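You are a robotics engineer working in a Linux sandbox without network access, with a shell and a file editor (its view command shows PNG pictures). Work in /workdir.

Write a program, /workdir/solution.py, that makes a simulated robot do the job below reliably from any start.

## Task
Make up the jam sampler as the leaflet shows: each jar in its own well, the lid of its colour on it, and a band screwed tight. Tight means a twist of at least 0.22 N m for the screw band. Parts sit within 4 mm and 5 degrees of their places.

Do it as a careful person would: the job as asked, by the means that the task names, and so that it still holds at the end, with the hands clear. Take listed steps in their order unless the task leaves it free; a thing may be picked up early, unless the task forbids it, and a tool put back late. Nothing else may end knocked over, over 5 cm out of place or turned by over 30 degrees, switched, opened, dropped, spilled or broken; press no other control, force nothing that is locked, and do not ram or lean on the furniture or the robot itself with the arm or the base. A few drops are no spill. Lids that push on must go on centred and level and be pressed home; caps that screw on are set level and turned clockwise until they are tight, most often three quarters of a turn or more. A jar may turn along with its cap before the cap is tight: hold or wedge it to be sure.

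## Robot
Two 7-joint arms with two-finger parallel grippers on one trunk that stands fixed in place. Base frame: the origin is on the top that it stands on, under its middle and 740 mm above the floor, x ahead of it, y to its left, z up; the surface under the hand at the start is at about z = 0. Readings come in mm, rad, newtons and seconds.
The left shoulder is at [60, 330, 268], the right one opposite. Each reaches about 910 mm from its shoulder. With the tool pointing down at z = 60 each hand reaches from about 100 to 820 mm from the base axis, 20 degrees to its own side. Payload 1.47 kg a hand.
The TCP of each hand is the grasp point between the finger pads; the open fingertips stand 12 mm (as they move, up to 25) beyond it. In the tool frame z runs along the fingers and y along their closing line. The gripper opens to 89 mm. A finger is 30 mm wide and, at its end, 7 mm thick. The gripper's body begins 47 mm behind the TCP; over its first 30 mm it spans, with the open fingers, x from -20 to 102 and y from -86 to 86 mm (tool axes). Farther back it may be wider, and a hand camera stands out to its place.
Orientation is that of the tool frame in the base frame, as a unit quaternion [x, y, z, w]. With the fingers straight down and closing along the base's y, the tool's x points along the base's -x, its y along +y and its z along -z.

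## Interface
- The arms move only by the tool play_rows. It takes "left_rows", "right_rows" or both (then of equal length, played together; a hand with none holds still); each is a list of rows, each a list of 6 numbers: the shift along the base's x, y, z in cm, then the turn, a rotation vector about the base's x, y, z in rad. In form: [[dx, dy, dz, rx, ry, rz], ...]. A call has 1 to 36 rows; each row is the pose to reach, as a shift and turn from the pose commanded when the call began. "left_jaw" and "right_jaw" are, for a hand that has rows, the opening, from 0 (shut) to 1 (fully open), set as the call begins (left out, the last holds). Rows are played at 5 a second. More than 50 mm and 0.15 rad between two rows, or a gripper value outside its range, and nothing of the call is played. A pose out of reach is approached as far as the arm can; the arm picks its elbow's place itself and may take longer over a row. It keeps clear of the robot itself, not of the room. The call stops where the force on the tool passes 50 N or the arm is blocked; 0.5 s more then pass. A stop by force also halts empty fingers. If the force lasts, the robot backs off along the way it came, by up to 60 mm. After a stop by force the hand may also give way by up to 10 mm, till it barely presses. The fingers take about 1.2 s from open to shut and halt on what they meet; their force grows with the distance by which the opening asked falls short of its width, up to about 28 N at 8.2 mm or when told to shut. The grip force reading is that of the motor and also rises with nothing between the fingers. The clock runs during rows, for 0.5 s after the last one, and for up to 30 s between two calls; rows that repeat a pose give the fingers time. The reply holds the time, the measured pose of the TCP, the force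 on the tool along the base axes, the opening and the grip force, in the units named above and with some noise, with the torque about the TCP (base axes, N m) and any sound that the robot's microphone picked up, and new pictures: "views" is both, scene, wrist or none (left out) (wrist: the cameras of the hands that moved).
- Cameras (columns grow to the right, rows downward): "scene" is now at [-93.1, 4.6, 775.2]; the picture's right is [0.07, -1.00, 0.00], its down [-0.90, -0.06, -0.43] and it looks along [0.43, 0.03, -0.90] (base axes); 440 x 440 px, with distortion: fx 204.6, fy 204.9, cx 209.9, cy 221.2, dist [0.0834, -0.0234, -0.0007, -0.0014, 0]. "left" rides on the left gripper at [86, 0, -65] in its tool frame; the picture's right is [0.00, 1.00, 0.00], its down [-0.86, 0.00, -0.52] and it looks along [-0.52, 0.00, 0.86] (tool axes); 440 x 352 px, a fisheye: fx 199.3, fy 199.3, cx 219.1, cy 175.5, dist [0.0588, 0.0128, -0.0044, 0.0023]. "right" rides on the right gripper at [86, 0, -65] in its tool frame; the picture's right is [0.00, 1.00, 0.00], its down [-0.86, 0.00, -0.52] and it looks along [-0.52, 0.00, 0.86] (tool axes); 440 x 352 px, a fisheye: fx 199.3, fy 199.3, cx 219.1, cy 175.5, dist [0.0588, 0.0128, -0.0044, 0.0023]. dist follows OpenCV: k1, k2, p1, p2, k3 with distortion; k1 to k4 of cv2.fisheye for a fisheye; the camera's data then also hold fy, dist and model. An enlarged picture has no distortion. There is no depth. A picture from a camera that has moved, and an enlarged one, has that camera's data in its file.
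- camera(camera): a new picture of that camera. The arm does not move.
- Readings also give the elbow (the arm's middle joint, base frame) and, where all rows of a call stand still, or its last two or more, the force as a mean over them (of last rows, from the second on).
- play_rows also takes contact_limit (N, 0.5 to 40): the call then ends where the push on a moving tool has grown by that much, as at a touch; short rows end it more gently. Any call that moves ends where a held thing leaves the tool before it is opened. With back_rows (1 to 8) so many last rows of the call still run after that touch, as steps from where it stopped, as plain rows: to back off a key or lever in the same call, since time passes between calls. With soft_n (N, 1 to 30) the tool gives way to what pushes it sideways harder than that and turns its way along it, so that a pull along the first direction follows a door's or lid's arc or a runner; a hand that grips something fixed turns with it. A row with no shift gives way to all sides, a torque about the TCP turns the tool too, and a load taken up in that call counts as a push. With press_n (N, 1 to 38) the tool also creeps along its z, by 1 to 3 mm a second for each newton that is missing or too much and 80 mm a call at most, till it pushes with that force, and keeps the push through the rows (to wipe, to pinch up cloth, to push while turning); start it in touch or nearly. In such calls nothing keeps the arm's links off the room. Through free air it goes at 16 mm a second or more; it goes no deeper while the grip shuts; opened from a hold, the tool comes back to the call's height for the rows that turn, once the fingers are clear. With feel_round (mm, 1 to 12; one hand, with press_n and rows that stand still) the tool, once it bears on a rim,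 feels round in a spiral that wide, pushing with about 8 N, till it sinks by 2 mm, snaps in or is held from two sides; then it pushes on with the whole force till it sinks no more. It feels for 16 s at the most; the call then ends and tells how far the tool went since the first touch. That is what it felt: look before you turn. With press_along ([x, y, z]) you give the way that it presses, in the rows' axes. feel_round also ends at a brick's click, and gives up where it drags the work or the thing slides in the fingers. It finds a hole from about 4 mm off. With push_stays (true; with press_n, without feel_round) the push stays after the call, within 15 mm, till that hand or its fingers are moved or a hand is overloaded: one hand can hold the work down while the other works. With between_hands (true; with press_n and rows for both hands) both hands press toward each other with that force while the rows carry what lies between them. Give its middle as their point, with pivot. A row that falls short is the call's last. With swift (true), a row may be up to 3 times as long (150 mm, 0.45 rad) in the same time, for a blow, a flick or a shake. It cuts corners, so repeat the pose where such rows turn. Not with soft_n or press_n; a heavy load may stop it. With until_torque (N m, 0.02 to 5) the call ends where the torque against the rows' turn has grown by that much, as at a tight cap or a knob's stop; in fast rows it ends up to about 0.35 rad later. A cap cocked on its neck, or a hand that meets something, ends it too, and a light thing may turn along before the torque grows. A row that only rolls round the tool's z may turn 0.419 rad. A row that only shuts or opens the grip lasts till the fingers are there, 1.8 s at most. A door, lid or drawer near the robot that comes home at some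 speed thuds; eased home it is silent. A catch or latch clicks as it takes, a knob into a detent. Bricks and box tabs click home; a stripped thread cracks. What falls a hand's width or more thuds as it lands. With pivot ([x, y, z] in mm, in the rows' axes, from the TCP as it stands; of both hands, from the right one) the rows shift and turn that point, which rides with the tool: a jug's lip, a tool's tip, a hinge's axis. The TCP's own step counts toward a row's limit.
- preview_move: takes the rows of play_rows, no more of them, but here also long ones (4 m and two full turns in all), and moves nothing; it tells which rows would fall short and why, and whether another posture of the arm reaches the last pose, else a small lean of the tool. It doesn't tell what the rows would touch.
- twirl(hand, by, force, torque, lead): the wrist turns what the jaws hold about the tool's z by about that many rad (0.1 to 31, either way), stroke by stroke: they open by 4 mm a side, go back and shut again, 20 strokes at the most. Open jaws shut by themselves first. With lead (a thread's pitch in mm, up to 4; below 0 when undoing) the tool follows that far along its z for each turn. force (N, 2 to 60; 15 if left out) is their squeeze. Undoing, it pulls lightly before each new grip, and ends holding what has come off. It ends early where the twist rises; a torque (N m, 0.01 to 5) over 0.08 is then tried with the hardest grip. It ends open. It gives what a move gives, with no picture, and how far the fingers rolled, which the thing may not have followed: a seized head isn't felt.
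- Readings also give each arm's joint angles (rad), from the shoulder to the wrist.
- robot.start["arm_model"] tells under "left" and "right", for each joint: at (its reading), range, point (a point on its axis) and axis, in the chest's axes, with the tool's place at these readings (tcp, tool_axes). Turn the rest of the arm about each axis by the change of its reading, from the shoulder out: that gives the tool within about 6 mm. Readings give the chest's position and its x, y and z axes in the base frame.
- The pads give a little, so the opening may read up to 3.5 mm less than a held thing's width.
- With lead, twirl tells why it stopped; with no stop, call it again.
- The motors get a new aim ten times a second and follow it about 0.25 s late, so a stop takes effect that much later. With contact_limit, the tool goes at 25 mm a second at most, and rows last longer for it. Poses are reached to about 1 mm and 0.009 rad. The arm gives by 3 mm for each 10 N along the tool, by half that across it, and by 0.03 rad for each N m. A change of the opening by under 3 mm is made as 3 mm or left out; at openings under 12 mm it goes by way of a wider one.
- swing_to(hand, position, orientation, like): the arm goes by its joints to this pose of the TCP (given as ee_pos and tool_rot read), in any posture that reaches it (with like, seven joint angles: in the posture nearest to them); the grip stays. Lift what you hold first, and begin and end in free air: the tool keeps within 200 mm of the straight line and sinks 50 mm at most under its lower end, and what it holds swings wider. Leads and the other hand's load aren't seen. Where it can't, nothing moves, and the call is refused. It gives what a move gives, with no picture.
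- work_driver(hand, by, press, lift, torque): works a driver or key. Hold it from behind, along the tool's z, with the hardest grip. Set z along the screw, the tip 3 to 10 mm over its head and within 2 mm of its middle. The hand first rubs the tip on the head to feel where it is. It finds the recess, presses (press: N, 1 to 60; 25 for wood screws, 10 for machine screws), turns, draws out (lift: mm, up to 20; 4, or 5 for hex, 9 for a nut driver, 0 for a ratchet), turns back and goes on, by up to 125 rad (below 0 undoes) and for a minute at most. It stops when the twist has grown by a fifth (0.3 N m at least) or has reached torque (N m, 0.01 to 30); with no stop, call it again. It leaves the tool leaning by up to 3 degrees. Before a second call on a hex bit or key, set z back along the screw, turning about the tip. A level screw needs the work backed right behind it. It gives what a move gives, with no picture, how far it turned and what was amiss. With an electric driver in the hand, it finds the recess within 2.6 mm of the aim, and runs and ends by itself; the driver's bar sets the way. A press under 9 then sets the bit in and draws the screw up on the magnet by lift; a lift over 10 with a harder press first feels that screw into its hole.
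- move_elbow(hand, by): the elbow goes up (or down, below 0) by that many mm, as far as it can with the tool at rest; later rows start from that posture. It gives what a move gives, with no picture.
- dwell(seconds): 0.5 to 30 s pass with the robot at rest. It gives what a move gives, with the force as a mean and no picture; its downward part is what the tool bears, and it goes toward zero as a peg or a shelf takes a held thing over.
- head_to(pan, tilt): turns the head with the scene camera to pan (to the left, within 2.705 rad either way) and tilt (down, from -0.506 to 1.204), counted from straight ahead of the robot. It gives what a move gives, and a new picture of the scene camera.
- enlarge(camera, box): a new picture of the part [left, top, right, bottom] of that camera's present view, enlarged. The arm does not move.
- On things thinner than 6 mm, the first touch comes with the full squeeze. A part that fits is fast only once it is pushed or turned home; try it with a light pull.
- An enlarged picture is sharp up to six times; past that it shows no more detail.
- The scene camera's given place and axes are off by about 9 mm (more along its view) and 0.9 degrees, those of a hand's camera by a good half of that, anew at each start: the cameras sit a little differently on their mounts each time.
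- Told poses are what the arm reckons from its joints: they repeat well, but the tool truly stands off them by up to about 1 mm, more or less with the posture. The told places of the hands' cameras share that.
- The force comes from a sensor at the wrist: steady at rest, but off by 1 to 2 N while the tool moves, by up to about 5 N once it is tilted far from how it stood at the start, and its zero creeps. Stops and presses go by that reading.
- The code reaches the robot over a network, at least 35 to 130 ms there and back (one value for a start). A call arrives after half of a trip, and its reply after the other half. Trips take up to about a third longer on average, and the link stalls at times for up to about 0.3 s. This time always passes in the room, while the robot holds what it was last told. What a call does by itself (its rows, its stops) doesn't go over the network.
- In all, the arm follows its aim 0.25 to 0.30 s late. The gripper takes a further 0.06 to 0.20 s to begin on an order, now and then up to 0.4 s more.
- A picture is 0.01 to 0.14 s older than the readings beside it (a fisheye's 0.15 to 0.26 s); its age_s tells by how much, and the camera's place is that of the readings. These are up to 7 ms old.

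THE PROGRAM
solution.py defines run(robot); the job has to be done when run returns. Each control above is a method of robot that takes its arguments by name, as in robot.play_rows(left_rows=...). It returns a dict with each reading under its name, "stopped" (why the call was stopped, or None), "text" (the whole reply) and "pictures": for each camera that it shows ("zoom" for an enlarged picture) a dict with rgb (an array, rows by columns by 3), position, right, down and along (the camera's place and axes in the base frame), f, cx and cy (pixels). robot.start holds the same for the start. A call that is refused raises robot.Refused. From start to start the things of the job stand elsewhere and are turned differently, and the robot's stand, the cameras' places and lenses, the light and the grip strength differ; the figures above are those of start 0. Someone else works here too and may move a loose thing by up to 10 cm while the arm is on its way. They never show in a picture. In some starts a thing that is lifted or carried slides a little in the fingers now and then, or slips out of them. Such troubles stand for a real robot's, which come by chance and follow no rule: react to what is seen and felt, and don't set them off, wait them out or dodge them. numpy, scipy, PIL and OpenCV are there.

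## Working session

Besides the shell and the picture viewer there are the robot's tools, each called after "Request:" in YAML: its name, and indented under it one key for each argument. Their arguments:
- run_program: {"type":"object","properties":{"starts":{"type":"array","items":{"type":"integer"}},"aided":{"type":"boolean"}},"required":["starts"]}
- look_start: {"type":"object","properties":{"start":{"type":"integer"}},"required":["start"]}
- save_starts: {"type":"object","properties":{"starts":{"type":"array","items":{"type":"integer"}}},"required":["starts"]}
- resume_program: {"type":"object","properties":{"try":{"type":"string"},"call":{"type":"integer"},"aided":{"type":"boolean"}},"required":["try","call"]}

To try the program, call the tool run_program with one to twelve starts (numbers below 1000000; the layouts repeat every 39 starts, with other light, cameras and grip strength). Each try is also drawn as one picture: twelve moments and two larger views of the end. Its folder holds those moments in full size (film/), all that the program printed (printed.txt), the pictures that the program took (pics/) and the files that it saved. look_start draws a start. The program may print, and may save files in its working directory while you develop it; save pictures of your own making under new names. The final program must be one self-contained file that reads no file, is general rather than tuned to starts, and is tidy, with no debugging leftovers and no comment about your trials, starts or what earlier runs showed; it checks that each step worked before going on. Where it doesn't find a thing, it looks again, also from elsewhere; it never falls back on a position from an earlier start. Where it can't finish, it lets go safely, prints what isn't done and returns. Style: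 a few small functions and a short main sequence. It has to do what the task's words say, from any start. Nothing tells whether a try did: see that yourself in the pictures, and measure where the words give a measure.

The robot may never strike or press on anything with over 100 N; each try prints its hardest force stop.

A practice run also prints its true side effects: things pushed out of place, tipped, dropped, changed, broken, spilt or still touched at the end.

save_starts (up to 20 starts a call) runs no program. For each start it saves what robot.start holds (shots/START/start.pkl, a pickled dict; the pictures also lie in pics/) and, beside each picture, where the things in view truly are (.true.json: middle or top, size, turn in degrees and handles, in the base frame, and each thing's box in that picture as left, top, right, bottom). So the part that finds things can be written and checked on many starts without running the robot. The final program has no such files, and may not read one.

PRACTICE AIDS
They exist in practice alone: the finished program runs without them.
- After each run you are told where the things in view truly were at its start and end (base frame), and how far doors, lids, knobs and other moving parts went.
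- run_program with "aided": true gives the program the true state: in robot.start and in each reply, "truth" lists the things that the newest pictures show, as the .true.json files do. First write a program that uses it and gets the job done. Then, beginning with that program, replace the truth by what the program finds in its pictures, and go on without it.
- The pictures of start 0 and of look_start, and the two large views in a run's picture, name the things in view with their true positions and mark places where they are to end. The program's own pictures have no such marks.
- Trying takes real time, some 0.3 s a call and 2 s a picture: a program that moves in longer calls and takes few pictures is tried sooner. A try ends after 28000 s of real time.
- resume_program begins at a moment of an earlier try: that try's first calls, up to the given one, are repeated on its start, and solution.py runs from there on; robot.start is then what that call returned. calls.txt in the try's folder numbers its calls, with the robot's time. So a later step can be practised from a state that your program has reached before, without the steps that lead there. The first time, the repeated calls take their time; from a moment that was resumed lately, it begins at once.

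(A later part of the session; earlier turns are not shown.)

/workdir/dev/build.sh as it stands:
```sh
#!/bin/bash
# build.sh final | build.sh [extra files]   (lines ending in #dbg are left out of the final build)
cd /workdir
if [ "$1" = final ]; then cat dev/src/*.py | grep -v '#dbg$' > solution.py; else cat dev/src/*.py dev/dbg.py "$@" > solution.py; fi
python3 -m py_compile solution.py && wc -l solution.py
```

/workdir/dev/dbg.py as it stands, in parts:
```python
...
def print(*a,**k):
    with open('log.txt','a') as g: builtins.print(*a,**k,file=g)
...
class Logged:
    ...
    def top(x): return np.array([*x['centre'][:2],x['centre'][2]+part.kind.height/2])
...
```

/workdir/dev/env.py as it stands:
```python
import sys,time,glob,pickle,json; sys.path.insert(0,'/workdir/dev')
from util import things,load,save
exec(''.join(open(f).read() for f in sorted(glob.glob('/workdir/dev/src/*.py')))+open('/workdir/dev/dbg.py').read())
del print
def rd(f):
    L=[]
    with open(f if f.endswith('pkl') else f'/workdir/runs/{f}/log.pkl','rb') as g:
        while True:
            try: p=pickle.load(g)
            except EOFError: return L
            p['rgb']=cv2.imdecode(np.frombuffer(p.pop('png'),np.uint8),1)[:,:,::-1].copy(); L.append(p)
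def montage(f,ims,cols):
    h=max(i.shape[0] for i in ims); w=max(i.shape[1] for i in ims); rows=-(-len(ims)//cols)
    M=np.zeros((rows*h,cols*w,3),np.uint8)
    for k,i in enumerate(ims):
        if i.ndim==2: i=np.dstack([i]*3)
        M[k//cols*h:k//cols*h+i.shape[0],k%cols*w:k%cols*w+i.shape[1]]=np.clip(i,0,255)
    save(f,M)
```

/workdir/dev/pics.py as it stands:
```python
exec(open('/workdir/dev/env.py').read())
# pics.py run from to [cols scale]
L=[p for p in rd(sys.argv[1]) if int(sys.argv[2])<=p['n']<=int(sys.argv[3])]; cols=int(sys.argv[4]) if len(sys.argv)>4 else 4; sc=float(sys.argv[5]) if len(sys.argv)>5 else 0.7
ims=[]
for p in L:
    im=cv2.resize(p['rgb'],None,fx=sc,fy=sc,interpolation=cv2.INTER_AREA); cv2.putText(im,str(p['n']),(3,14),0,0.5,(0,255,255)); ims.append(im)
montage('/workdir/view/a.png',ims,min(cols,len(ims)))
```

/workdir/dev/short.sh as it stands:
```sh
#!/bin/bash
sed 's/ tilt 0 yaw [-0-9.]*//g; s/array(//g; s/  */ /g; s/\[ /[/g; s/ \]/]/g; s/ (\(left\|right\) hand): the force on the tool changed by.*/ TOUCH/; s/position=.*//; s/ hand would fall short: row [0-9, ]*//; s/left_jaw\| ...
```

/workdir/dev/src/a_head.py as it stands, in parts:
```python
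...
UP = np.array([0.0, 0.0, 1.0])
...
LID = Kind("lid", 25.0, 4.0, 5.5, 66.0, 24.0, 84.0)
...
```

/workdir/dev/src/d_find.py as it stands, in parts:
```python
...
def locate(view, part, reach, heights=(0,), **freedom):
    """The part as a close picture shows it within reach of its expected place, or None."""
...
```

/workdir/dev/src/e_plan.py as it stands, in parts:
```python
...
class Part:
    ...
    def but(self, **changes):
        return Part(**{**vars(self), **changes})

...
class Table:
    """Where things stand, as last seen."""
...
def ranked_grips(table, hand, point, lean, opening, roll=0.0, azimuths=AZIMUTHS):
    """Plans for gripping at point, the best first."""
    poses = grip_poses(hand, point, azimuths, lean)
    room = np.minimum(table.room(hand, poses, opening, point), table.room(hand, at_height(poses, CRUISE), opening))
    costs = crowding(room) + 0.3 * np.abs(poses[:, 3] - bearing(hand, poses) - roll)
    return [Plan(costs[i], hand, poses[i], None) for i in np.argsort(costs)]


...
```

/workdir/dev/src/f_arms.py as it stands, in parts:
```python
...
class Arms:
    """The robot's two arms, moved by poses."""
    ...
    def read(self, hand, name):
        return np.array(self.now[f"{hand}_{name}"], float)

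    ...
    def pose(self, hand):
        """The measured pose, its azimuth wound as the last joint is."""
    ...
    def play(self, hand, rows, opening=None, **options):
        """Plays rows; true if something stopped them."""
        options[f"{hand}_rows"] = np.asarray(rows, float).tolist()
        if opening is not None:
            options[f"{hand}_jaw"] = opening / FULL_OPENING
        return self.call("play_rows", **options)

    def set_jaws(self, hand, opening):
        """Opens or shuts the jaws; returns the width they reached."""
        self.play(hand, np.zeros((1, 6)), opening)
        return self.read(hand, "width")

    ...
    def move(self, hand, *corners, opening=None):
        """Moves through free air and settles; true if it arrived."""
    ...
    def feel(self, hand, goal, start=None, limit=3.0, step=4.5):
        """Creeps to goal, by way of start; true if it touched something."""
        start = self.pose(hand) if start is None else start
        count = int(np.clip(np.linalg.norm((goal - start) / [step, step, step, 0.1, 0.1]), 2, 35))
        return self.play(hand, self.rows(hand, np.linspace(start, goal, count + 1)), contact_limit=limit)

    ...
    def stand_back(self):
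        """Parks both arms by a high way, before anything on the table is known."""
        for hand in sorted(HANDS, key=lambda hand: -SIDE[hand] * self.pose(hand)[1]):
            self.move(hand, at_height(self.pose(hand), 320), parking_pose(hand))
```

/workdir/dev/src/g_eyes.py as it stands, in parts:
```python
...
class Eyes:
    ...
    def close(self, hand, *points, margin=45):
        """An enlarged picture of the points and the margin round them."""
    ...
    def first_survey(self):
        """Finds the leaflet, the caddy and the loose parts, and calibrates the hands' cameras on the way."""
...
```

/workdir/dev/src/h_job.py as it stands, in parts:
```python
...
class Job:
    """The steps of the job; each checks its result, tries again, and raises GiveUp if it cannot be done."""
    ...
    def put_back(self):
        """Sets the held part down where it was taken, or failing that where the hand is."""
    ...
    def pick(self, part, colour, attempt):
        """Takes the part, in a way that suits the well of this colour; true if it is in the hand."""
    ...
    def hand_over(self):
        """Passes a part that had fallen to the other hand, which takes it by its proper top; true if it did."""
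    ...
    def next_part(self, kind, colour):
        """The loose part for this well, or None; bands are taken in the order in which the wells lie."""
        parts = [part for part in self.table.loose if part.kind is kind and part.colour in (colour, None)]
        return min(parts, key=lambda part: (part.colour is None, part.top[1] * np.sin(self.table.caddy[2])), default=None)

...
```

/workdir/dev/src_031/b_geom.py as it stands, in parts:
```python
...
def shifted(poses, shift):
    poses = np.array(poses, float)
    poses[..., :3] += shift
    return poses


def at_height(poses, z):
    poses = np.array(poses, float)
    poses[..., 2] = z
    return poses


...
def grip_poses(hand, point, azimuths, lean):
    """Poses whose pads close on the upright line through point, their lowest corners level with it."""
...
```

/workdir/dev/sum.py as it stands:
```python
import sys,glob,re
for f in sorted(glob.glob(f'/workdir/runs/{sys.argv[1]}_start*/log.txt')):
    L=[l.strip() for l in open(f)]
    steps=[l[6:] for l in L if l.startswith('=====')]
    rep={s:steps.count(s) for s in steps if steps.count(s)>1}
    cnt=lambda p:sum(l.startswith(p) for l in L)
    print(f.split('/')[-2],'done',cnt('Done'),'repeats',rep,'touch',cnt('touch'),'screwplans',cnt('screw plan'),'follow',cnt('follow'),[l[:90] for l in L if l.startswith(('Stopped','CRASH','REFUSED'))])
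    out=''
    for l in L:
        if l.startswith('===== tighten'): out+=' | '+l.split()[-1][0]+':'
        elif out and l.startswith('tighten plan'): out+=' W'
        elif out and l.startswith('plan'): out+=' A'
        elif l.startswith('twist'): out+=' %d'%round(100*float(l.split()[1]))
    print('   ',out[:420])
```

Request:
run_program:
  starts: [44,46,47,48,50,73]
  aided: true

```text
start 44: the program ran to its end; ended at 1013 s after 540 calls; force stops 1, the hardest at 50 N; side effects: bq tile13 was pushed out of place; picture: runs/032_start44/film.png
truly, at the start (base frame, mm): jam caddy middle [278.0, 126.0, 14.0], turned -166.0 degrees; strawberry jam jar middle [592.0, 539.0, 35.0], turned -143.0 degrees; red flat lid middle [286.0, -141.0, 22.0], turned 167.0 degrees; grape jam jar middle [311.0, 330.0, 35.0], turned -40.0 degrees; purple flat lid middle [220.0, -35.0, 22.0], turned 167.0 degrees; peach jam jar middle [467.0, 536.0, 35.0], turned 109.0 degrees; orange flat lid middle [305.0, -55.0, 22.0], turned 167.0 degrees; mint jam jar middle [256.0, 526.0, 35.0], turned 15.0 degrees; green flat lid middle [200.0, -121.0, 22.0], turned 167.0 degrees; screw band middle [614.0, -103.0, 7.0], turned 83.0 degrees; screw band middle [446.0, -96.0, 7.0], turned -79.0 degrees; screw band middle [208.0, 328.0, 7.0], turned -29.0 degrees; screw band middle [152.0, 529.0, 7.0], turned 111.0 degrees; sampler leaflet middle [605.0, 206.0, 133.0], turned -94.0 degrees; lid rest middle [253.0, -88.0, 10.0], turned -103.0 degrees; red and cream tile middle [330.0, -252.0, 10.0], turned -85.0 degrees
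truly, at the end (base frame, mm): jam caddy middle [278.0, 126.0, 14.0], turned -166.0 degrees; strawberry jam jar middle [407.0, 142.0, 47.0], turned 147.0 degrees; red flat lid middle [407.0, 142.0, 82.0], turned 78.0 degrees; grape jam jar middle [324.0, 123.0, 47.0], turned -70.0 degrees; purple flat lid middle [339.0, -136.0, 7.0], turned -112.0 degrees; peach jam jar middle [241.0, 101.0, 47.0], turned 136.0 degrees; orange flat lid middle [313.0, -57.0, 22.0], turned 167.0 degrees; mint jam jar middle [157.0, 82.0, 47.0], turned -58.0 degrees; green flat lid middle [208.0, -122.0, 22.0], turned 167.0 degrees; screw band middle [614.0, -103.0, 7.0], turned 83.0 degrees; screw band middle [484.0, -24.0, 7.0], turned -88.0 degrees; screw band middle [208.0, 328.0, 7.0], turned -29.0 degrees; screw band middle [152.0, 529.0, 7.0], turned 111.0 degrees; green and cream tile middle [250.0, -412.0, 10.0], turned -92.0 degrees

start 46: the program ran to its end; ended at 1799 s after 1006 calls; force stops 0; side effects: none; picture: runs/032_start46/film.png
truly, at the start (base frame, mm): jam caddy middle [265.0, 287.0, 14.0], turned -87.0 degrees; strawberry jam jar middle [305.0, 673.0, 35.0], turned -142.0 degrees; red flat lid middle [366.0, -55.0, 22.0], turned 171.0 degrees; grape jam jar middle [501.0, 532.0, 35.0], turned -23.0 degrees; purple flat lid middle [294.0, 46.0, 22.0], turned 171.0 degrees; peach jam jar middle [268.0, 564.0, 35.0], turned 67.0 degrees; orange flat lid middle [381.0, 32.0, 22.0], turned 171.0 degrees; mint jam jar middle [398.0, 311.0, 35.0], turned -37.0 degrees; green flat lid middle [279.0, -41.0, 22.0], turned 171.0 degrees; screw band middle [435.0, -158.0, 7.0], turned -121.0 degrees; screw band middle [104.0, 90.0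, 7.0], turned -7.0 degrees; screw band middle [114.0, 430.0, 7.0], turned -70.0 degrees; screw band middle [102.0, 668.0, 7.0], turned 173.0 degrees; lid rest middle [330.0, -5.0, 10.0], turned -99.0 degrees; sampler leaflet middle [587.0, 208.0, 133.0], turned -94.0 degrees; red and cream tile middle [280.0, -202.0, 10.0], turned -85.0 degrees
truly, at the end (base frame, mm): jam caddy middle [265.0, 287.0, 14.0], turned -87.0 degrees; strawberry jam jar middle [272.0, 418.0, 47.0], turned -64.0 degrees; red flat lid middle [271.0, 417.0, 82.0], turned 135.0 degrees; grape jam jar middle [278.0, 332.0, 47.0], turned -132.0 degrees; purple flat lid middle [278.0, 332.0, 82.0], turned 14.0 degrees; peach jam jar middle [281.0, 245.0, 47.0], turned -89.0 degrees; orange flat lid middle [281.0, 245.0, 82.0], turned -173.0 degrees; mint jam jar middle [285.0, 159.0, 47.0], turned -76.0 degrees; green flat lid middle [285.0, 159.0, 82.0], turned 110.0 degrees; screw band middle [281.0, 245.0, 83.0], turned 97.0 degrees; screw band middle [298.0, -13.0, 22.0], turned -43.0 degrees; screw band middle [272.0, 418.0, 83.0], turned -60.0 degrees; screw band middle [278.0, 332.0, 83.0], turned -10.0 degrees

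start 47: the program ran to its end; ended at 813 s after 451 calls; force stops 0; side effects: none; picture: runs/032_start47/film.png
truly, at the start (base frame, mm): jam caddy middle [261.0, -136.0, 14.0], turned -9.0 degrees; strawberry jam jar middle [109.0, 192.0, 35.0], turned 76.0 degrees; red flat lid middle [290.0, -530.0, 22.0], turned 173.0 degrees; grape jam jar middle [325.0, 212.0, 35.0], turned 141.0 degrees; purple flat lid middle [213.0, -432.0, 22.0], turned 173.0 degrees; peach jam jar middle [418.0, 215.0, 35.0], turned 115.0 degrees; orange flat lid middle [301.0, -442.0, 22.0], turned 173.0 degrees; mint jam jar middle [250.0, 95.0, 35.0], turned -33.0 degrees; green flat lid middle [203.0, -519.0, 22.0], turned 173.0 degrees; screw band middle [395.0, -352.0, 7.0], turned -33.0 degrees; screw band middle [241.0, -289.0, 7.0], turned -113.0 degrees; screw band middle [348.0, -6.0, 7.0], turned -78.0 degrees; screw band middle [606.0, 170.0, 7.0], turned 134.0 degrees; sampler leaflet middle [585.0, -141.0, 133.0], turned -85.0 degrees; lid rest middle [252.0, -481.0, 10.0], turned -97.0 degrees
truly, at the end (base frame, mm): jam caddy middle [261.0, -136.0, 14.0], turned -9.0 degrees; strawberry jam jar middle [136.0, -102.0, 47.0], turned 121.0 degrees; red flat lid middle [290.0, -530.0, 22.0], turned 173.0 degrees; grape jam jar middle [221.0, -115.0, 47.0], turned 111.0 degrees; purple flat lid middle [213.0, -432.0, 22.0], turned 173.0 degrees; peach jam jar middle [393.0, 66.0, 35.0], turned 137.0 degrees; orange flat lid middle [301.0, -442.0, 22.0], turned 173.0 degrees; mint jam jar middle [250.0, 95.0, 35.0], turned -33.0 degrees; green flat lid middle [203.0, -519.0, 22.0], turned 173.0 degrees; screw band middle [395.0, -352.0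, 7.0], turned -33.0 degrees; screw band middle [241.0, -289.0, 7.0], turned -113.0 degrees; screw band middle [348.0, -6.0, 7.0], turned -78.0 degrees; screw band middle [606.0, 170.0, 7.0], turned 134.0 degrees; rotor vane middle [317.0, 690.0, 40.0], turned -90.0 degrees; red and cream tile middle [250.0, -732.0, 10.0], turned -89.0 degrees; blue and yellow tile middle [250.0, -652.0, 10.0], turned -92.0 degrees

start 48: the program ran to its end; ended at 1760 s after 982 calls; force stops 0; side effects: none; picture: runs/032_start48/film.png
truly, at the start (base frame, mm): jam caddy middle [280.0, -78.0, 14.0], turned 146.0 degrees; strawberry jam jar middle [402.0, 255.0, 35.0], turned -104.0 degrees; red flat lid middle [363.0, -375.0, 22.0], turned -179.0 degrees; grape jam jar middle [303.0, 400.0, 35.0], turned -138.0 degrees; purple flat lid middle [273.0, -289.0, 22.0], turned -179.0 degrees; peach jam jar middle [313.0, 152.0, 35.0], turned -132.0 degrees; orange flat lid middle [361.0, -287.0, 22.0], turned -179.0 degrees; mint jam jar middle [273.0, 257.0, 35.0], turned 113.0 degrees; green flat lid middle [275.0, -377.0, 22.0], turned -179.0 degrees; screw band middle [452.0, -272.0, 7.0], turned -169.0 degrees; screw band middle [569.0, -298.0, 7.0], turned 75.0 degrees; screw band middle [196.0, 405.0, 7.0], turned 34.0 degrees; screw band middle [183.0, 197.0, 7.0], turned 32.0 degrees; lid rest middle [318.0, -332.0, 10.0], turned -89.0 degrees; sampler leaflet middle [652.0, 16.0, 133.0], turned -89.0 degrees
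truly, at the end (base frame, mm): jam caddy middle [280.0, -78.0, 14.0], turned 146.0 degrees; strawberry jam jar middle [381.0, -161.0, 47.0], turned -81.0 degrees; red flat lid middle [381.0, -161.0, 82.0], turned -138.0 degrees; grape jam jar middle [308.0, -112.0, 47.0], turned 142.0 degrees; purple flat lid middle [308.0, -112.0, 82.0], turned 155.0 degrees; peach jam jar middle [236.0, -66.0, 47.0], turned 159.0 degrees; orange flat lid middle [235.0, -66.0, 82.0], turned -131.0 degrees; mint jam jar middle [165.0, -18.0, 47.0], turned 63.0 degrees; green flat lid middle [165.0, -18.0, 82.0], turned -142.0 degrees; screw band middle [381.0, -161.0, 83.0], turned -179.0 degrees; screw band middle [295.0, 685.0, 7.0], turned -69.0 degrees; screw band middle [236.0, -66.0, 83.0], turned 30.0 degrees; screw band middle [308.0, -112.0, 83.0], turned -38.0 degrees; green and cream tile middle [250.0, -662.0, 10.0], turned -92.0 degrees; rotor vane middle [317.0, 840.0, 40.0], turned -90.0 degrees; red and cream tile middle [250.0, -582.0, 10.0], turned -89.0 degrees

start 50: the program ran to its end; ended at 1000 s after 548 calls; force stops 0; side effects: none; picture: runs/032_start50/film.png
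truly, at the start (base frame, mm): jam caddy middle [239.0, -139.0, 14.0], turned -176.0 degrees; strawberry jam jar middle [350.0, 247.0, 35.0], turned 97.0 degrees; red flat lid middle [333.0, -408.0, 22.0], turned 167.0 degrees; grape jam jar middle [379.0, 398.0, 35.0], turned 31.0 degrees; purple flat lid middle [266.0, -302.0, 22.0], turned 167.0 degrees; peach jam jar middle [525.0, 295.0, 35.0], turned -14.0 degrees; orange flat lid middle [352.0, -322.0, 22.0], turned 167.0 degrees; mint jam jar middle [296.0, 59.0, 35.0], turned 174.0 degrees; green flat lid middle [247.0, -388.0, 22.0], turned 167.0 degrees; screw band middle [552.0, -292.0, 7.0], turned -169.0 degrees; screw band middle [448.0, -313.0, 7.0], turned -170.0 degrees; screw band middle [199.0, 81.0, 7.0], turned 119.0 degrees; screw band middle [223.0, 258.0, 7.0], turned 21.0 degrees; sampler leaflet middle [590.0, -9.0, 133.0], turned -74.0 degrees; lid rest middle [300.0, -355.0, 10.0], turned -103.0 degrees; red and cream tile middle [330.0, -552.0, 10.0], turned -85.0 degrees
truly, at the end (base frame, mm): jam caddy middle [239.0, -139.0, 14.0], turned -176.0 degrees; strawberry jam jar middle [368.0, -144.0, 47.0], turned -110.0 degrees; red flat lid middle [368.0, -144.0, 82.0], turned -125.0 degrees; grape jam jar middle [283.0, -150.0, 47.0], turned -19.0 degrees; purple flat lid middle [283.0, -150.0, 82.0], turned 132.0 degrees; peach jam jar middle [197.0, -156.0, 47.0], turned -36.0 degrees; orange flat lid middle [198.0, -156.0, 82.0], turned -152.0 degrees; mint jam jar middle [111.0, -162.0, 47.0], turned -106.0 degrees; green flat lid middle [199.0, 145.0, 2.0], turned -74.0 degrees; screw band middle [552.0, -292.0, 7.0], turned -169.0 degrees; screw band middle [448.0,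 -313.0, 7.0], turned -170.0 degrees; screw band middle [199.0, 81.0, 7.0], turned 119.0 degrees; screw band middle [223.0, 258.0, 7.0], turned 21.0 degrees; green and cream tile middle [250.0, -712.0, 10.0], turned -92.0 degrees; rotor vane middle [317.0, 790.0, 40.0], turned -90.0 degrees; red and cream tile middle [250.0, -632.0, 10.0], turned -89.0 degrees

start 73: the program ran to its end; ended at 1243 s after 655 calls; force stops 0; side effects: none; picture: runs/032_start73/film.png
truly, at the start (base frame, mm): jam caddy middle [252.0, -33.0, 14.0], turned -180.0 degrees; strawberry jam jar middle [407.0, 112.0, 35.0], turned -153.0 degrees; red flat lid middle [424.0, -391.0, 22.0], turned -170.0 degrees; grape jam jar middle [358.0, 292.0, 35.0], turned -153.0 degrees; purple flat lid middle [321.0, -320.0, 22.0], turned -170.0 degrees; peach jam jar middle [572.0, 286.0, 35.0], turned -58.0 degrees; orange flat lid middle [408.0, -305.0, 22.0], turned -170.0 degrees; mint jam jar middle [293.0, 110.0, 35.0], turned 46.0 degrees; green flat lid middle [337.0, -407.0, 22.0], turned -170.0 degrees; screw band middle [104.0, -202.0, 7.0], turned 62.0 degrees; screw band middle [263.0, -163.0, 7.0], turned 6.0 degrees; screw band middle [172.0, 155.0, 7.0], turned -54.0 degrees; screw band middle [236.0, 273.0, 7.0], turned -79.0 degrees; sampler leaflet middle [618.0, -76.0, 133.0], turned -79.0 degrees; lid rest middle [372.0, -356.0, 10.0], turned -80.0 degrees
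truly, at the end (base frame, mm): jam caddy middle [252.0, -32.0, 14.0], turned -180.0 degrees; strawberry jam jar middle [381.0, -45.0, 47.0], turned -87.0 degrees; red flat lid middle [381.0, -44.0, 82.0], turned 170.0 degrees; grape jam jar middle [294.0, -47.0, 47.0], turned 177.0 degrees; purple flat lid middle [294.0, -47.0, 82.0], turned -73.0 degrees; peach jam jar middle [210.0, -47.0, 47.0], turned -41.0 degrees; orange flat lid middle [209.0, -47.0, 82.0], turned -128.0 degrees; mint jam jar middle [124.0, -46.0, 47.0], turned 46.0 degrees; green flat lid middle [125.0, -46.0, 82.0], turned 96.0 degrees; screw band middle [381.0, -45.0, 83.0], turned 51.0 degrees; screw band middle [124.0, -46.0, 83.0], turned 56.0 degrees; screw band middle [210.0, -47.0, 83.0], turned 10.0 degrees; screw band middle [294.0, -47.0, 83.0], turned -120.0 degrees; green and cream tile middle [250.0, -712.0, 10.0], turned -92.0 degrees; rotor vane middle [317.0, 790.0, 40.0], turned -90.0 degrees; red and cream tile middle [250.0, -632.0, 10.0], turned -89.0 degrees
```

```bash
cd /workdir; python3 dev/sum.py 032 | grep start | cut -c1-330; for s in 44 46 47 48 50 73; do echo $s; grep -E '^(handed|DROP)' runs/032_start$s/log.txt | dev/short.sh | cut -c1-70 | sed -E "s/DROP \('([a-z]+)', '([a-z]+)'\) (True|False).*/D-\1-\2-\3/; s/ yaw.*//" | tr '\n' ' '; echo; done
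```

```text
032_start44 done 5 repeats {'jar red': 5, 'jar orange': 2, 'lid red': 5, 'lid purple': 12} touch 5 screwplans 0 follow 5 ['Stopped: the lid could not be brought to its place. Not done: lid on the purple jar; lid o']
032_start46 done 14 repeats {'jar red': 3, 'jar purple': 2, 'jar orange': 3, 'lid red': 3, 'lid purple': 7, 'lid green': 4, 'band red': 2, 'band purple': 3, 'band orange': 3, 'band green': 12} touch 11 screwplans 0 follow 10 ['Stopped: the band could not be brought to its place. Not done: band on the green jar; band']
032_start47 done 2 repeats {'jar red': 2, 'jar orange': 12} touch 2 screwplans 0 follow 2 ['Stopped: the jar could not be brought to its place. Not done: orange jar in its well; gree']
032_start48 done 14 repeats {'jar red': 5, 'jar orange': 3, 'lid red': 4, 'lid purple': 3, 'lid green': 3, 'band red': 2, 'band purple': 3, 'band orange': 3, 'band green': 12} touch 11 screwplans 0 follow 8 ['Stopped: the band could not be brought to its place. Not done: band on the green jar; band']
032_start50 done 7 repeats {'jar red': 4, 'jar orange': 2, 'lid red': 3, 'lid purple': 3, 'lid green': 12} touch 7 screwplans 0 follow 5 ['REFUSED swing_to it found no way there; nothing moved', 'REFUSED swing_to it found no way there; nothing moved', 'Stopped: the lid could not be brought to its place. Not done: lid on the gree
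032_start73 done 20 repeats {'jar red': 2, 'jar orange': 3, 'lid red': 3, 'lid purple': 2, 'lid green': 5, 'band purple': 2, 'band orange': 3} touch 12 screwplans 0 follow 7 ['REFUSED swing_to it found no way there; nothing moved']
44
D-jar-red-True handed True T[-1.3 -34.2 34.1] tilt 90 D-jar-orange-True handed True T[-0.2 35.9 34.9] tilt 90 D-lid-red-True D-lid-purple-True handed False T[2.8 3.8 -37.3] tilt 168 
46
D-jar-red-True handed True T[-0. 36. 34.8] tilt 90 D-jar-orange-True D-lid-red-True D-lid-purple-True handed True T[0.4 -4.4 2.5] tilt 90 D-lid-green-True D-band-red-True D-band-purple-True handed True T[0.2 7.8 6.5] tilt 90 D-band-orange-True handed True T[-0.7 -6.1 6.5] tilt 90 
47
D-jar-red-True D-jar-orange-True handed False T[13.7 -5.4 -111.7] tilt 180 
48
D-jar-red-True D-jar-orange-True D-lid-red-True handed True T[-2.1 -1.8 3.1] tilt 91 D-lid-purple-True D-lid-green-True handed True T[-0.5 2.3 2.2] tilt 90 D-band-red-True handed True T[-1.9 -6.2 7.5] tilt 90 D-band-purple-True D-band-orange-True handed True T[-0.8 7.1 7.9] tilt 89 
50
D-jar-red-True D-jar-orange-True D-lid-red-True D-lid-purple-True D-lid-green-True 
73
D-jar-red-True handed True T[0.3 36.4 35.2] tilt 90 D-jar-orange-True handed True T[0.7 35.8 34.7] tilt 90 D-lid-red-True D-lid-purple-True handed True T[-4.1 1.6 1.5] tilt 90 D-lid-green-True handed True T[-2.8 0.9 3.2] tilt 90 D-band-red-False D-band-purple-True D-band-orange-True handed True T[0.1 -6.1 6.7] tilt 90 
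```

```bash
cd /workdir; cat dev/step.sh; f(){ awk -v t="===== $2" '$0==t{p=1;print;next} /^=====/{p=0} p' runs/$1/log.txt; }; echo 44; f 032_start44 "lid purple" | grep -v '^  #' | dev/short.sh | cut -c1-120 | head -32; echo 50;  f 032_start50 "lid green" | grep -v '^  #' | dev/short.sh | cut -c1-120 | head -24
```

```text
#!/bin/bash
# step.sh run_start "tag" [width]: the log of one step, compact
awk "/===== $2/{on=1} /===== /&&!/===== $2/{on=0} on" /workdir/runs/$1/log.txt | sed 's/ tilt 0 yaw [-0-9.]*//g; s/array(//g; s/  */ /g; s/\[ /[/g; s/ \]/]/g; s/ (\(left\|right\) hand): the force on the tool changed by.*/ TOUCH/; s/position=.*//; s/ hand would fall short: row [0-9, ]*//; s/left_jaw\|right_jaw/jaw/; s/the arm would meet//' | cut -c1-${3:-180}
44
===== lid purple
plan right [220.1 -32.5 41. 40. 0.]
locate lid purple [220.1 -32.5 24.] 1.00 [-0.9 0.4 -0.] [-0. -0.] 1.00 T[-0.2 0.1 0.]
gripped [0.4 -0.3 -0.] 0.92 T[-0.6 0.3 0.]
DROP ('lid', 'purple') True [340. -160. 150. 150. 95.1]
HEARD thud
locate lid red [412.7 145.5 84.] 1.00 [-5.3 -4. -0.] [0. -0.] 0.94 T[-0.4 0.4 0.]
locate jar green [155.9 121.6 82.] 0.17 [-9.8 -14.6 0.] [-0. -0.] 0.34 T[10.9 -25. -0.]
follow [3.6 22.6 6.1] [407.4 141.6 84.] None
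===== lid purple
plan right [328.2 -127.3 21. 100. 0.]
locate lid purple [328.2 -127.3 4.] 0.77 [0.2 -0.2 -0.] [0. -0.] 0.38 T[0.6 0.5 5.] tilt 167 yaw -118.0
locate lid purple [328.2 -127.3 4.] 0.00 T[0.8 0.3 5.] tilt 167 yaw -118.0
locate lid purple [328.2 -127.3 4.] 0.77 [-1.2 2.9 7.9] [5.3 -1.8] 0.67 T[2. -2.5 -2.9] tilt 167 yaw -118.0
===== lid purple
plan right [327. -124.5 28.9 -40. 0.]
locate lid purple [327. -124.5 11.9] 0.87 [2.6 -3.5 -0.] [5.3 -1.8] 0.73 T[-0.6 1. -2.9] tilt 167 yaw -118.0
locate lid purple [327. -124.5 11.9] 0.00 T[2. -2.5 -2.9] tilt 167 yaw -118.0
locate lid purple [327. -124.5 11.9] 0.88 [1.7 -2.4 -3.8] [11.5 -2.8] 1.00 T[0.4 -0.2 0.9] tilt 167 yaw -118.0
===== lid purple
plan right [328.6 -127. 28.2 60. 15.]
locate lid purple [328.6 -126.8 8.1] 0.73 [0.3 0. 0.] [11.4 -2.7] 0.92 T[0.1 -0.2 0.9] tilt 167 yaw -118.0
===== lid purple
plan right [329.5 -126.7 29.5 10. 28.]
locate lid purple [328.9 -126.8 8.1] 1.00 [0.1 0.3 0.] [11.3 -2.7] 1.00 T[-0. -0.5 0.9] tilt 167 yaw -118.0
===== lid purple
plan left [329. -126.5 25.1 10. 0.]
locate lid purple [329. -126.5 8.1] 0.98 [1.1 -13.2 -0.] [11.3 -2.7] 1.00 T[-1.1 0.7 0.9] tilt 169 yaw -117.0
===== lid purple
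plan right [330.1 -139.7 25.1 10. 0.]
locate lid purple [330.1 -139.7 8.1] 0.94 [-0.8 0.2 -0.] [11.2 -2.7] 1.00 T[-0.3 0.4 0.9] tilt 169 yaw -117.0
===== lid purple
50
===== lid green
plan right [248.2 -388.2 44.1 -20. 15.]
locate lid green [248.3 -388.2 24.] 1.00 [-1.4 -0.1 -0.] [-0. 0.] 1.00 T[0.1 0.3 0.]
gripped [-0.5 -0.3 -0.] 0.89 T[0.6 -0.4 0.] tilt 1 yaw 168.0
DROP ('lid', 'green') True [320. 40. 150. -50. 85.1]
HEARD thud
locate lid red [371.3 -140.5 84.] 1.00 [-3.4 -3.3 -0.] [0. -0.] 0.92 T[0.1 -0.2 0.]
locate jar green [113.9 -158.1 82.] 0.95 [-2.4 -3.4 -0.] [-0. -0.] 0.92 T[-0.5 -0.5 0.]
follow [3.3 3.3 6.3] [367.9 -143.8 84.] [111.5 -161.5 82.]
===== lid green
plan right [223.4 128.6 21. 60. 0.]
locate lid green [223.4 128.6 4.] 0.92 [-0.3 3.3 -0.] [-0. -0.] 1.00 T[-1.1 0.2 0.] tilt 180 yaw -70.0
===== lid green
plan left [223.1 131.8 21. -130. 0.]
locate lid green [223.1 131.8 4.] 0.76 [-12.1 6.3 -0.] [0. 0.] 1.00 T[12. -6.2 0.] tilt 180 yaw -69.0
===== lid green
plan left [211.1 138.3 24.1 -130. 15.]
locate lid green [211. 138.2 4.] 0.92 [-0.2 0. -0.] [0. 0.] 1.00 T[12.2 -6.2 0.] tilt 180 yaw -69.0
===== lid green
plan left [210.7 138.3 24.1 -70. 15.]
locate lid green [210.8 138.2 4.] 0.92 [-3.1 3.8 -0.] [0. 0.] 1.00 T[-0.7 1.1 0.] tilt 180 yaw -71.0
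===== lid green
plan right [207.7 141.9 21. 50. 0.]
locate lid green [207.7 141.9 4.] 0.90 [-15.6 -4.8 -0.] [0. 0.] 1.00 T[-1.1 -0.2 0.] tilt 180 yaw -73.0
```

```bash
cd /workdir; f(){ awk -v t="===== $2" '$0==t{p=1;print;next} /^=====/{p=0} p' runs/$1/log.txt; }; echo 46; f 032_start46 "band green" | grep -v '^  #' | dev/short.sh | cut -c1-120 | head -14; echo 47;  f 032_start47 "jar orange" | grep -v '^  #' | dev/short.sh | cut -c1-120 | head -24
```

```text
46
===== band green
===== band green
===== band green
===== band green
===== band green
===== band green
===== band green
===== band green
===== band green
===== band green
===== band green
===== band green
Stopped: the band could not be brought to its place. Not done: band on the green jar; band of the green jar screwed down
47
===== jar orange
plan left [418.7 219. 58. -20. 0.]
locate jar orange [418.7 219. 70.] 1.00 [-0.1 -4.4 -0.] [-0. 0.] 0.96 T[-0.6 0.5 0.]
gripped [-0. -0.9 -0.] 0.96 T[-0.6 1.3 0.]
DROP ('jar', 'orange') True [380. 160. 60. 90. -59.9]
HEARD thud
locate jar red [137.7 -115.3 82.] 0.67 [-1.5 11.3 -0.] [-0. 0.] 0.97 T[-0.2 2. 0.]
well [-3. 0.9 0.] 0.92
follow [3.2 -6. 6.3] [136.2 -104. 82.] [391.4 -139.9 28.]
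===== jar orange
plan right [376.2 126.9 38. 80. 0.]
toppled [0.4 0.2 0.] [-0.1 -1. 0.] 0.64
===== jar orange
plan left [376.6 127. 41.1 85. 15.]
toppled [10. 0. 0.] [-0.1 -1. 0.] 0.45
===== jar orange
plan left [386.6 127.3 41.1 85. -15.]
toppled [0.3 -1.9 0.] [-0. -1. 0.] 0.68
handed False T[13.7 -5.4 -111.7] tilt 180 yaw 137.0
===== jar orange
plan left [389.9 70.7 58. -100. 0.]
locate jar orange [389.9 70.7 70.] 0.44 [7.3 10.7 -0.] [-0. -0.] 0.14 T[-4.3 -15.4 0.] tilt 180 yaw 137.0
locate jar orange [389.9 70.7 70.] 0.44 [8.5 8.5 0.4] [1. -3.5] 0.18 T[-5.4 -13.2 -0.4] tilt 180 yaw 137.0
===== jar orange
```

```bash
cd /workdir; g(){ sed -E 's/ q \[[^]]*\]//; s/ Tz [-0-9.]+//'; }; dev/step.sh 032_start50 "lid green" 170 | g | awk '/^=====/{n++} n>=2&&n<=3' | cut -c1-130 | head -36; echo; dev/step.sh 032_start47 "jar orange" 170 | g | awk '/^=====/{n++} n>=2&&n<=4' | cut -c1-130 | head -48
```

```text
===== lid green
plan right [223.4 128.6 21. 60. 0.]
 #416 t732 r n14 [223.1 128.5 122.] 60/0.0 F [0. -0.3 -0.5] w 65.6 jaw=0.74 
locate lid green [223.4 128.6 4.] 0.92 [-0.3 3.3 -0.] [-0. -0.] 1.00 T[-1.1 0.2 0.] tilt 180 yaw -70.0
 #419 t738 r n23 [222.4 131.7 20.9] 60/-0.2 F [0.2 -0.1 -0.9] w 65.6 act_limit=5 
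 #420 t741 r n1 [223.6 135.2 28.2] 60/-0.4 F [-0.4 -0.5 11.9] w 0.0 jaw=0.00 
 #421 t743 r n1 [223.4 135.2 28.2] 60/-0.4 F [-0.2 -0.1 -0.9] w 66.0 jaw=0.74 
 #422 t745 r n7 [222.9 131.4 152.5] 60/-0.4 F [0.2 -0.1 -0.8] w 66.4 
===== lid green
plan left [223.1 131.8 21. -130. 0.]
 #424 t753 r n34 [186. -709.8 320.2] -71/0.3 F [-0.1 -0.2 -0.2] w 66.4 
 #426 t761 l n36 [222.7 131.7 121.8] -130/0.1 F [-0.4 0.7 0.1] w 66.0 jaw=0.74 
locate lid green [223.1 131.8 4.] 0.76 [-12.1 6.3 -0.] [0. 0.] 1.00 T[12. -6.2 0.] tilt 180 yaw -69.0

===== jar orange
plan right [376.2 126.9 38. 80. 0.]
 #158 t284 l n36 [186.7 709.4 320.6] 72/0.3 F [-0.2 0.1 0.5] w 88.7 
 #159 t285 r n0 [185.8 -709.5 319.9] -72/0.3 F [0. -0.3 0.] w 88.7 hand=right by=200 
 #161 t293 r n36 [376. 126.8 121.7] 80/0.0 F [0. -0.2 0.] w 73.9 jaw=0.83 
toppled [0.4 0.2 0.] [-0.1 -1. 0.] 0.64
 #164 t298 r n19 [377.2 126.9 37.5] 80/-0.1 F [-0.2 0. 0.3] w 73.9 act_limit=5 
 #165 t300 r n1 [377.2 127. 37.9] 80/-0.1 F [-0.1 -0.1 0.4] w 59.7 jaw=0.00 
 #166 t302 r n1 [377.2 127. 37.9] 80/-0.1 F [0. -0.1 -0.1] w 73.5 jaw=0.83 
 #167 t303 r n6 [376.5 126.9 160.4] 80/0.0 F [0.2 -0.4 0.2] w 73.5 
===== jar orange
plan left [376.6 127. 41.1 85. 15.]
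 #169 t311 r n35 [186.8 -709.8 319.5] -71/-0.1 F [0.2 -0.1 0.] w 73.5 
 #171 t317 l n27 [376.6 127.1 121.4] 85/14.7 F [0.3 0.3 0.6] w 73.9 jaw=0.83 
toppled [10. 0. 0.] [-0.1 -1. 0.] 0.45
===== jar orange
plan left [386.6 127.3 41.1 85. -15.]
 #175 t322 l n13 [386.4 126.8 122.4] 85/-14.7 F [-0.4 0. -0.1] w 73.9 jaw=0.83 
toppled [0.3 -1.9 0.] [-0. -1. 0.] 0.68
 #178 t328 l n19 [387.3 125.9 40.1] 85/-15.2 F [-0.3 0.1 0.] w 73.9 act_limit=5 
 #179 t330 l n1 [386.7 125.4 39.9] 85/-15.3 F [-0.3 0.6 -0.1] w 54.7 jaw=0.00 
 #180 t331 l n0 [386.8 125.2 39.9] 85/-15.3 F [0. 0. -0.1] w 54.7 hand=left by=200 
 #182 t333 l n10 [382.5 125.5 193.3] 86/-15.0 F [-0.1 -0.3 0.3] w 27.6 row 7 (left hand): the held thing left the tool; the com
handed False T[13.7 -5.4 -111.7] tilt 180 yaw 137.0
 #183 t335 l n1 [382.9 125.6 193.2] 86/-15.0 F [-0.2 0.1 -0.2] w 73.5 jaw=0.83 
 #184 t337 l n5 [382. 125.8 240.] 86/-15.0 F [-0.4 0. -0.1] w 88.7 jaw=1.00 
```

```bash
cd /workdir; cat > dev/lowlids.py <<'E'
import sys,glob,re
num=lambda s:[float(x) for x in re.findall(r'-?\d+\.?\d*',s)]
for f in sorted(glob.glob(f'/workdir/runs/{sys.argv[1]}_start*/log.txt')):
    L=[l.rstrip() for l in open(f)]
    for i,l in enumerate(L):
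        if l.startswith('locate lid') and L[i+1].startswith('  #') and 'act_limit=5' in L[i+1]:
            row=lambda s:'z%s %s Fz%s w%s%s'%(num(re.search(r'\[.*?\]',s).group())[2],re.search(r'/(\S+)',s).group(1),num(re.search(r'F \[.*?\]',s).group())[2],re.search(r' w (\S+)',s).group(1),' T' if 'row' in s else '')
            z=num(re.search(r'\[.*?\]',L[i+1]).group())[2]
            if z<38 or z>55: print(f.split('/')[-2][-2:],L[i+1].split()[0],l[l.rfind('T['):].split('yaw')[0].replace('  ',' '),'|',' | '.join(row(s) for s in L[i+1:i+int(sys.argv[2])] if s.startswith('  #') and ' F ' in s))
E
python3 dev/lowlids.py 032 3
```

```text
44 #312 T[-0.4 0.3 0.7] tilt 0  | z20.1 -0.1 Fz-0.4 w66.0 | z23.5 -0.3 Fz5.5 w49.2
44 #369 T[ 0. -0.3 1. ] tilt 0  | z19.8 -0.1 Fz1.3 w66.0 | z23.0 -0.1 Fz13.8 w49.2
44 #426 T[ 0.1 -0.2 0.9] tilt 167  | z36.0 15.1 Fz2.1 w65.7 T
44 #455 T[-0. -0.5 0.9] tilt 167  | z30.7 28.0 Fz4.5 w66.0 | z36.7 28.1 Fz2.1 w0.0 T
44 #472 T[-0.3 0.4 0.9] tilt 169  | z27.4 -0.1 Fz1.7 w66.0 T
44 #477 T[-0.6 1.  0.9] tilt 169  | z29.6 28.2 Fz0.5 w65.7 | z32.5 27.8 Fz9.2 w39.9
44 #514 T[-0.4 0. -0.1] tilt 170  | z27.8 -15.2 Fz12.0 w68.1 T | z31.6 -14.7 Fz37.5 w46.8
44 #528 T[4.9 1.4 3.2] tilt 168  | z31.9 27.6 Fz1.8 w66.0 T
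46 #297 T[ 1.3 -0.7 0.9] tilt 0  | z23.4 15.0 Fz0.0 w66.0 | z26.2 14.7 Fz5.5 w48.8
46 #462 T[0.3 0.9 1.4] tilt 0  | z27.7 0.1 Fz1.4 w66.0 | z31.0 -0.1 Fz9.8 w49.5
46 #507 T[1.1 0.6 1.4] tilt 0  | z19.6 -0.1 Fz1.2 w66.0 | z23.1 -0.1 Fz9.3 w49.5
48 #312 T[-13.3 66.5 149. ] tilt 95  | z21.3 0.2 Fz-0.2 w65.6 | z28.1 -0.5 Fz11.7 w0.0
48 #324 T[ 0.5 -1.6 0. ] tilt 180  | z21.0 -0.0 Fz-0.2 w66.4 | z23.2 -0.1 Fz4.3 w48.9
48 #394 T[ 0. -1.  1.1] tilt 0  | z20.2 0.1 Fz0.4 w66.4 | z23.5 -0.2 Fz9.8 w48.9
48 #466 T[ 0.7 -1.  0. ] tilt 180  | z20.6 -0.0 Fz0.4 w65.6 | z28.9 0.2 Fz12.1 w4.9
48 #474 T[-1.3 0.3 0. ] tilt 180  | z25.2 -28.2 Fz1.0 w65.9 | z27.9 -28.0 Fz4.4 w48.9
50 #302 T[-0.4 0.3 0.5] tilt 0  | z20.4 0.1 Fz-0.6 w66.0 | z23.4 -0.2 Fz6.4 w49.6
50 #353 T[-0. -0.6 0.9] tilt 0  | z20.0 -0.2 Fz-0.2 w66.4 | z23.4 -0.1 Fz7.8 w49.2
50 #419 T[-1.1 0.2 0. ] tilt 180  | z20.9 -0.2 Fz-0.9 w65.6 | z28.2 -0.4 Fz11.9 w0.0
50 #433 T[12.2 -6.2 0. ] tilt 180  | z24.0 15.1 Fz0.0 w66.0 | z29.2 14.8 Fz13.4 w39.2
50 #467 T[-0.7 1.1 0. ] tilt 180  | z24.0 15.0 Fz-0.1 w65.6 | z31.6 14.1 Fz2.6 w0.0 T
50 #481 T[-0.4 -0.5 0. ] tilt 180  | z20.3 0.0 Fz-0.5 w66.0 | z28.1 -0.2 Fz12.0 w0.0
50 #522 T[-1.3 -0.8 0. ] tilt 180  | z24.6 -15.0 Fz0.0 w66.0 | z32.0 -14.0 Fz19.7 w4.4
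50 #536 T[-0.6 0.7 0. ] tilt 180  | z24.4 14.7 Fz0.4 w65.6 | z30.7 14.1 Fz16.1 w0.0
73 #279 T[ 0.9 -1.5 1. ] tilt 0  | z19.4 0.0 Fz0.9 w65.9 | z22.5 -0.0 Fz9.1 w49.1
73 #329 T[ 94.8 -74.8 143. ] tilt 70  | z25.7 28.1 Fz0.4 w65.9 | z27.4 27.8 Fz8.0 w47.2
73 #413 T[ 11.8 12.2 129. ] tilt 0  | z20.9 -0.3 Fz0.4 w65.7 | z23.8 0.2 Fz2.2 w0.0 T
73 #427 T[ 0.1 -1.4 0. ] tilt 180  | z21.4 0.2 Fz0.3 w66.4 | z27.6 -0.0 Fz0.6 w0.0 T
73 #461 T[ 1.5 -0.5 0. ] tilt 180  | z20.8 0.3 Fz0.7 w65.9 | z22.7 0.1 Fz6.7 w48.4
```

```bash
cd /workdir
cat > dev/x_pinch.py <<'E'

def _run(robot):
    t=Table(); arms=Arms(robot,t); hand='right'; rng=np.random.default_rng(1)
    for rep in range(4):
      for lean,press,jaw in ((0,0,47),(0,15,47),(0,15,0),(0,30,0),(0,30,46),(20,15,47),(20,15,0)):
        arms.move(hand,np.array([222,132,125,np.radians(60),0]),opening=60)
        T=[x for x in robot.enlarge(camera=hand,box=[100,30,340,270])['truth'] if x['name']=='green flat lid']
        if not T or T[0]['tilt']<175: print('lost',T); return
        c=np.array([*T[0]['centre'][:2],4.])+[*rng.uniform(-1,1,2),0]
        g=grip_poses(hand,c-5.5*UP,[np.radians(rng.uniform(60,110))],np.radians(lean))[0]
        arms.move(hand,at_height(g,45)); arms.feel(hand,g,limit=5)
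        if press: arms.play(hand,np.zeros((5,6)),press_n=press,press_along=[0,0,-1]); 
        z0,f0=arms.pose(hand)[2],arms.read(hand,'contact_force')[2]
        if press: arms.play(hand,np.zeros((6,6)),jaw,press_n=press,press_along=[0,0,-1])
        else: arms.set_jaws(hand,jaw)
        w,z,f=arms.read(hand,'width'),arms.pose(hand)[2],arms.read(hand,'contact_force')[2]
        arms.move(hand,at_height(g,34)); w1=arms.read(hand,'width'); gf=arms.read(hand,'grip_force'); w2=arms.set_jaws(hand,40 if jaw else 0)
        print('TRY',lean,press,jaw,'|',z0,f0,'|',w,z,f,'|',w1,gf,w2)
        arms.feel(hand,at_height(g,g[2]+3),limit=4); arms.set_jaws(hand,60)
E
dev/build.sh dev/x_pinch.py
```

```text
1429 solution.py
```

Request:
resume_program:
  try: "032_start50"
  call: 416
  aided: true

```text
start 50: the program ran to its end; ended at 733 s after 2 calls; force stops 0; side effects: none; picture: runs/033_start50/film.png
truly, at the start (base frame, mm): jam caddy middle [239.0, -139.0, 14.0], turned -176.0 degrees; strawberry jam jar middle [350.0, 247.0, 35.0], turned 97.0 degrees; red flat lid middle [333.0, -408.0, 22.0], turned 167.0 degrees; grape jam jar middle [379.0, 398.0, 35.0], turned 31.0 degrees; purple flat lid middle [266.0, -302.0, 22.0], turned 167.0 degrees; peach jam jar middle [525.0, 295.0, 35.0], turned -14.0 degrees; orange flat lid middle [352.0, -322.0, 22.0], turned 167.0 degrees; mint jam jar middle [296.0, 59.0, 35.0], turned 174.0 degrees; green flat lid middle [247.0, -388.0, 22.0], turned 167.0 degrees; screw band middle [552.0, -292.0, 7.0], turned -169.0 degrees; screw band middle [448.0, -313.0, 7.0], turned -170.0 degrees; screw band middle [199.0, 81.0, 7.0], turned 119.0 degrees; screw band middle [223.0, 258.0, 7.0], turned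 21.0 degrees; sampler leaflet middle [590.0, -9.0, 133.0], turned -74.0 degrees; lid rest middle [300.0, -355.0, 10.0], turned -103.0 degrees; red and cream tile middle [330.0, -552.0, 10.0], turned -85.0 degrees
truly, at the end (base frame, mm):
```

```bash
cd /workdir; cat runs/033_start50/log.txt | cut -c1-200; python3 dev/pics.py 033_start50 0 5 1 0.6
```

```text
  #1 t733 r n4 [222.3 131.6 125.3] 60/0.4 F [ 0.4  0.2 -0.5] Tz 0.0 w 60.0 q [ 0.4  0.3  0.8  2.1 -0.3  0.9  0.4] right_jaw=0.67 
lost []
```

View /workdir/view/a.png

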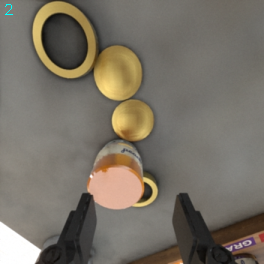

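```bash
cd /workdir
cat > dev/x_pinch.py <<'E'

def _run(robot):
    job=Job(robot); arms,t,eyes=job.arms,job.table,job.eyes
    arms.stand_back(); eyes.first_survey(); rng=np.random.default_rng(int(t.caddy[0]))
    for a in range(3):
        if job.pick(job.next_part(LID,'red'),'red',a): break
    if not job.hand_over(): return
    hand=job.hold.hand; job.put_back(); part=t.loose.pop().but(fallen=True); part.top[2]=4
    V=[(0,0,47),(0,15,47),(0,15,0),(0,30,0),(0,30,46),(25,15,47),(25,15,0),(25,0,47)]
    for rep in range(2):
      for lean,press,jaw in rng.permutation(V).tolist():
        g=ranked_grips(t,hand,part.top-5.5*UP,np.radians(lean),66,rng.uniform(-1,1))[0].pose
        arms.move(hand,at_height(arms.pose(hand),110),at_height(g,110),opening=60)
        seen=locate(eyes.close(hand,part.top,margin=70),part,35)
        if not seen: print('lost'); return
        g=shifted(g,seen.top-part.top); part=seen
        arms.move(hand,at_height(g,45)); arms.feel(hand,g,limit=5)
        if press: arms.play(hand,np.zeros((5,6)),press_n=press,press_along=[0,0,-1])
        z0,f0=arms.pose(hand)[2],arms.read(hand,'contact_force')[2]
        if press: arms.play(hand,np.zeros((6,6)),jaw,press_n=press,press_along=[0,0,-1])
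        else: arms.set_jaws(hand,jaw)
        w,z,f=arms.read(hand,'width'),arms.pose(hand)[2],arms.read(hand,'contact_force')[2]
        arms.move(hand,at_height(g,g[2]+11)); w1=arms.read(hand,'width'); gf=arms.read(hand,'grip_force'); w2=arms.set_jaws(hand,38 if jaw else 0)
        print('TRY',lean,press,jaw,'|',z0,f0,'|',w,z,f,'|',w1,gf,w2)
        arms.feel(hand,at_height(g,g[2]+4),limit=4); arms.set_jaws(hand,60)
E
dev/build.sh dev/x_pinch.py
```

```text
1435 solution.py
```

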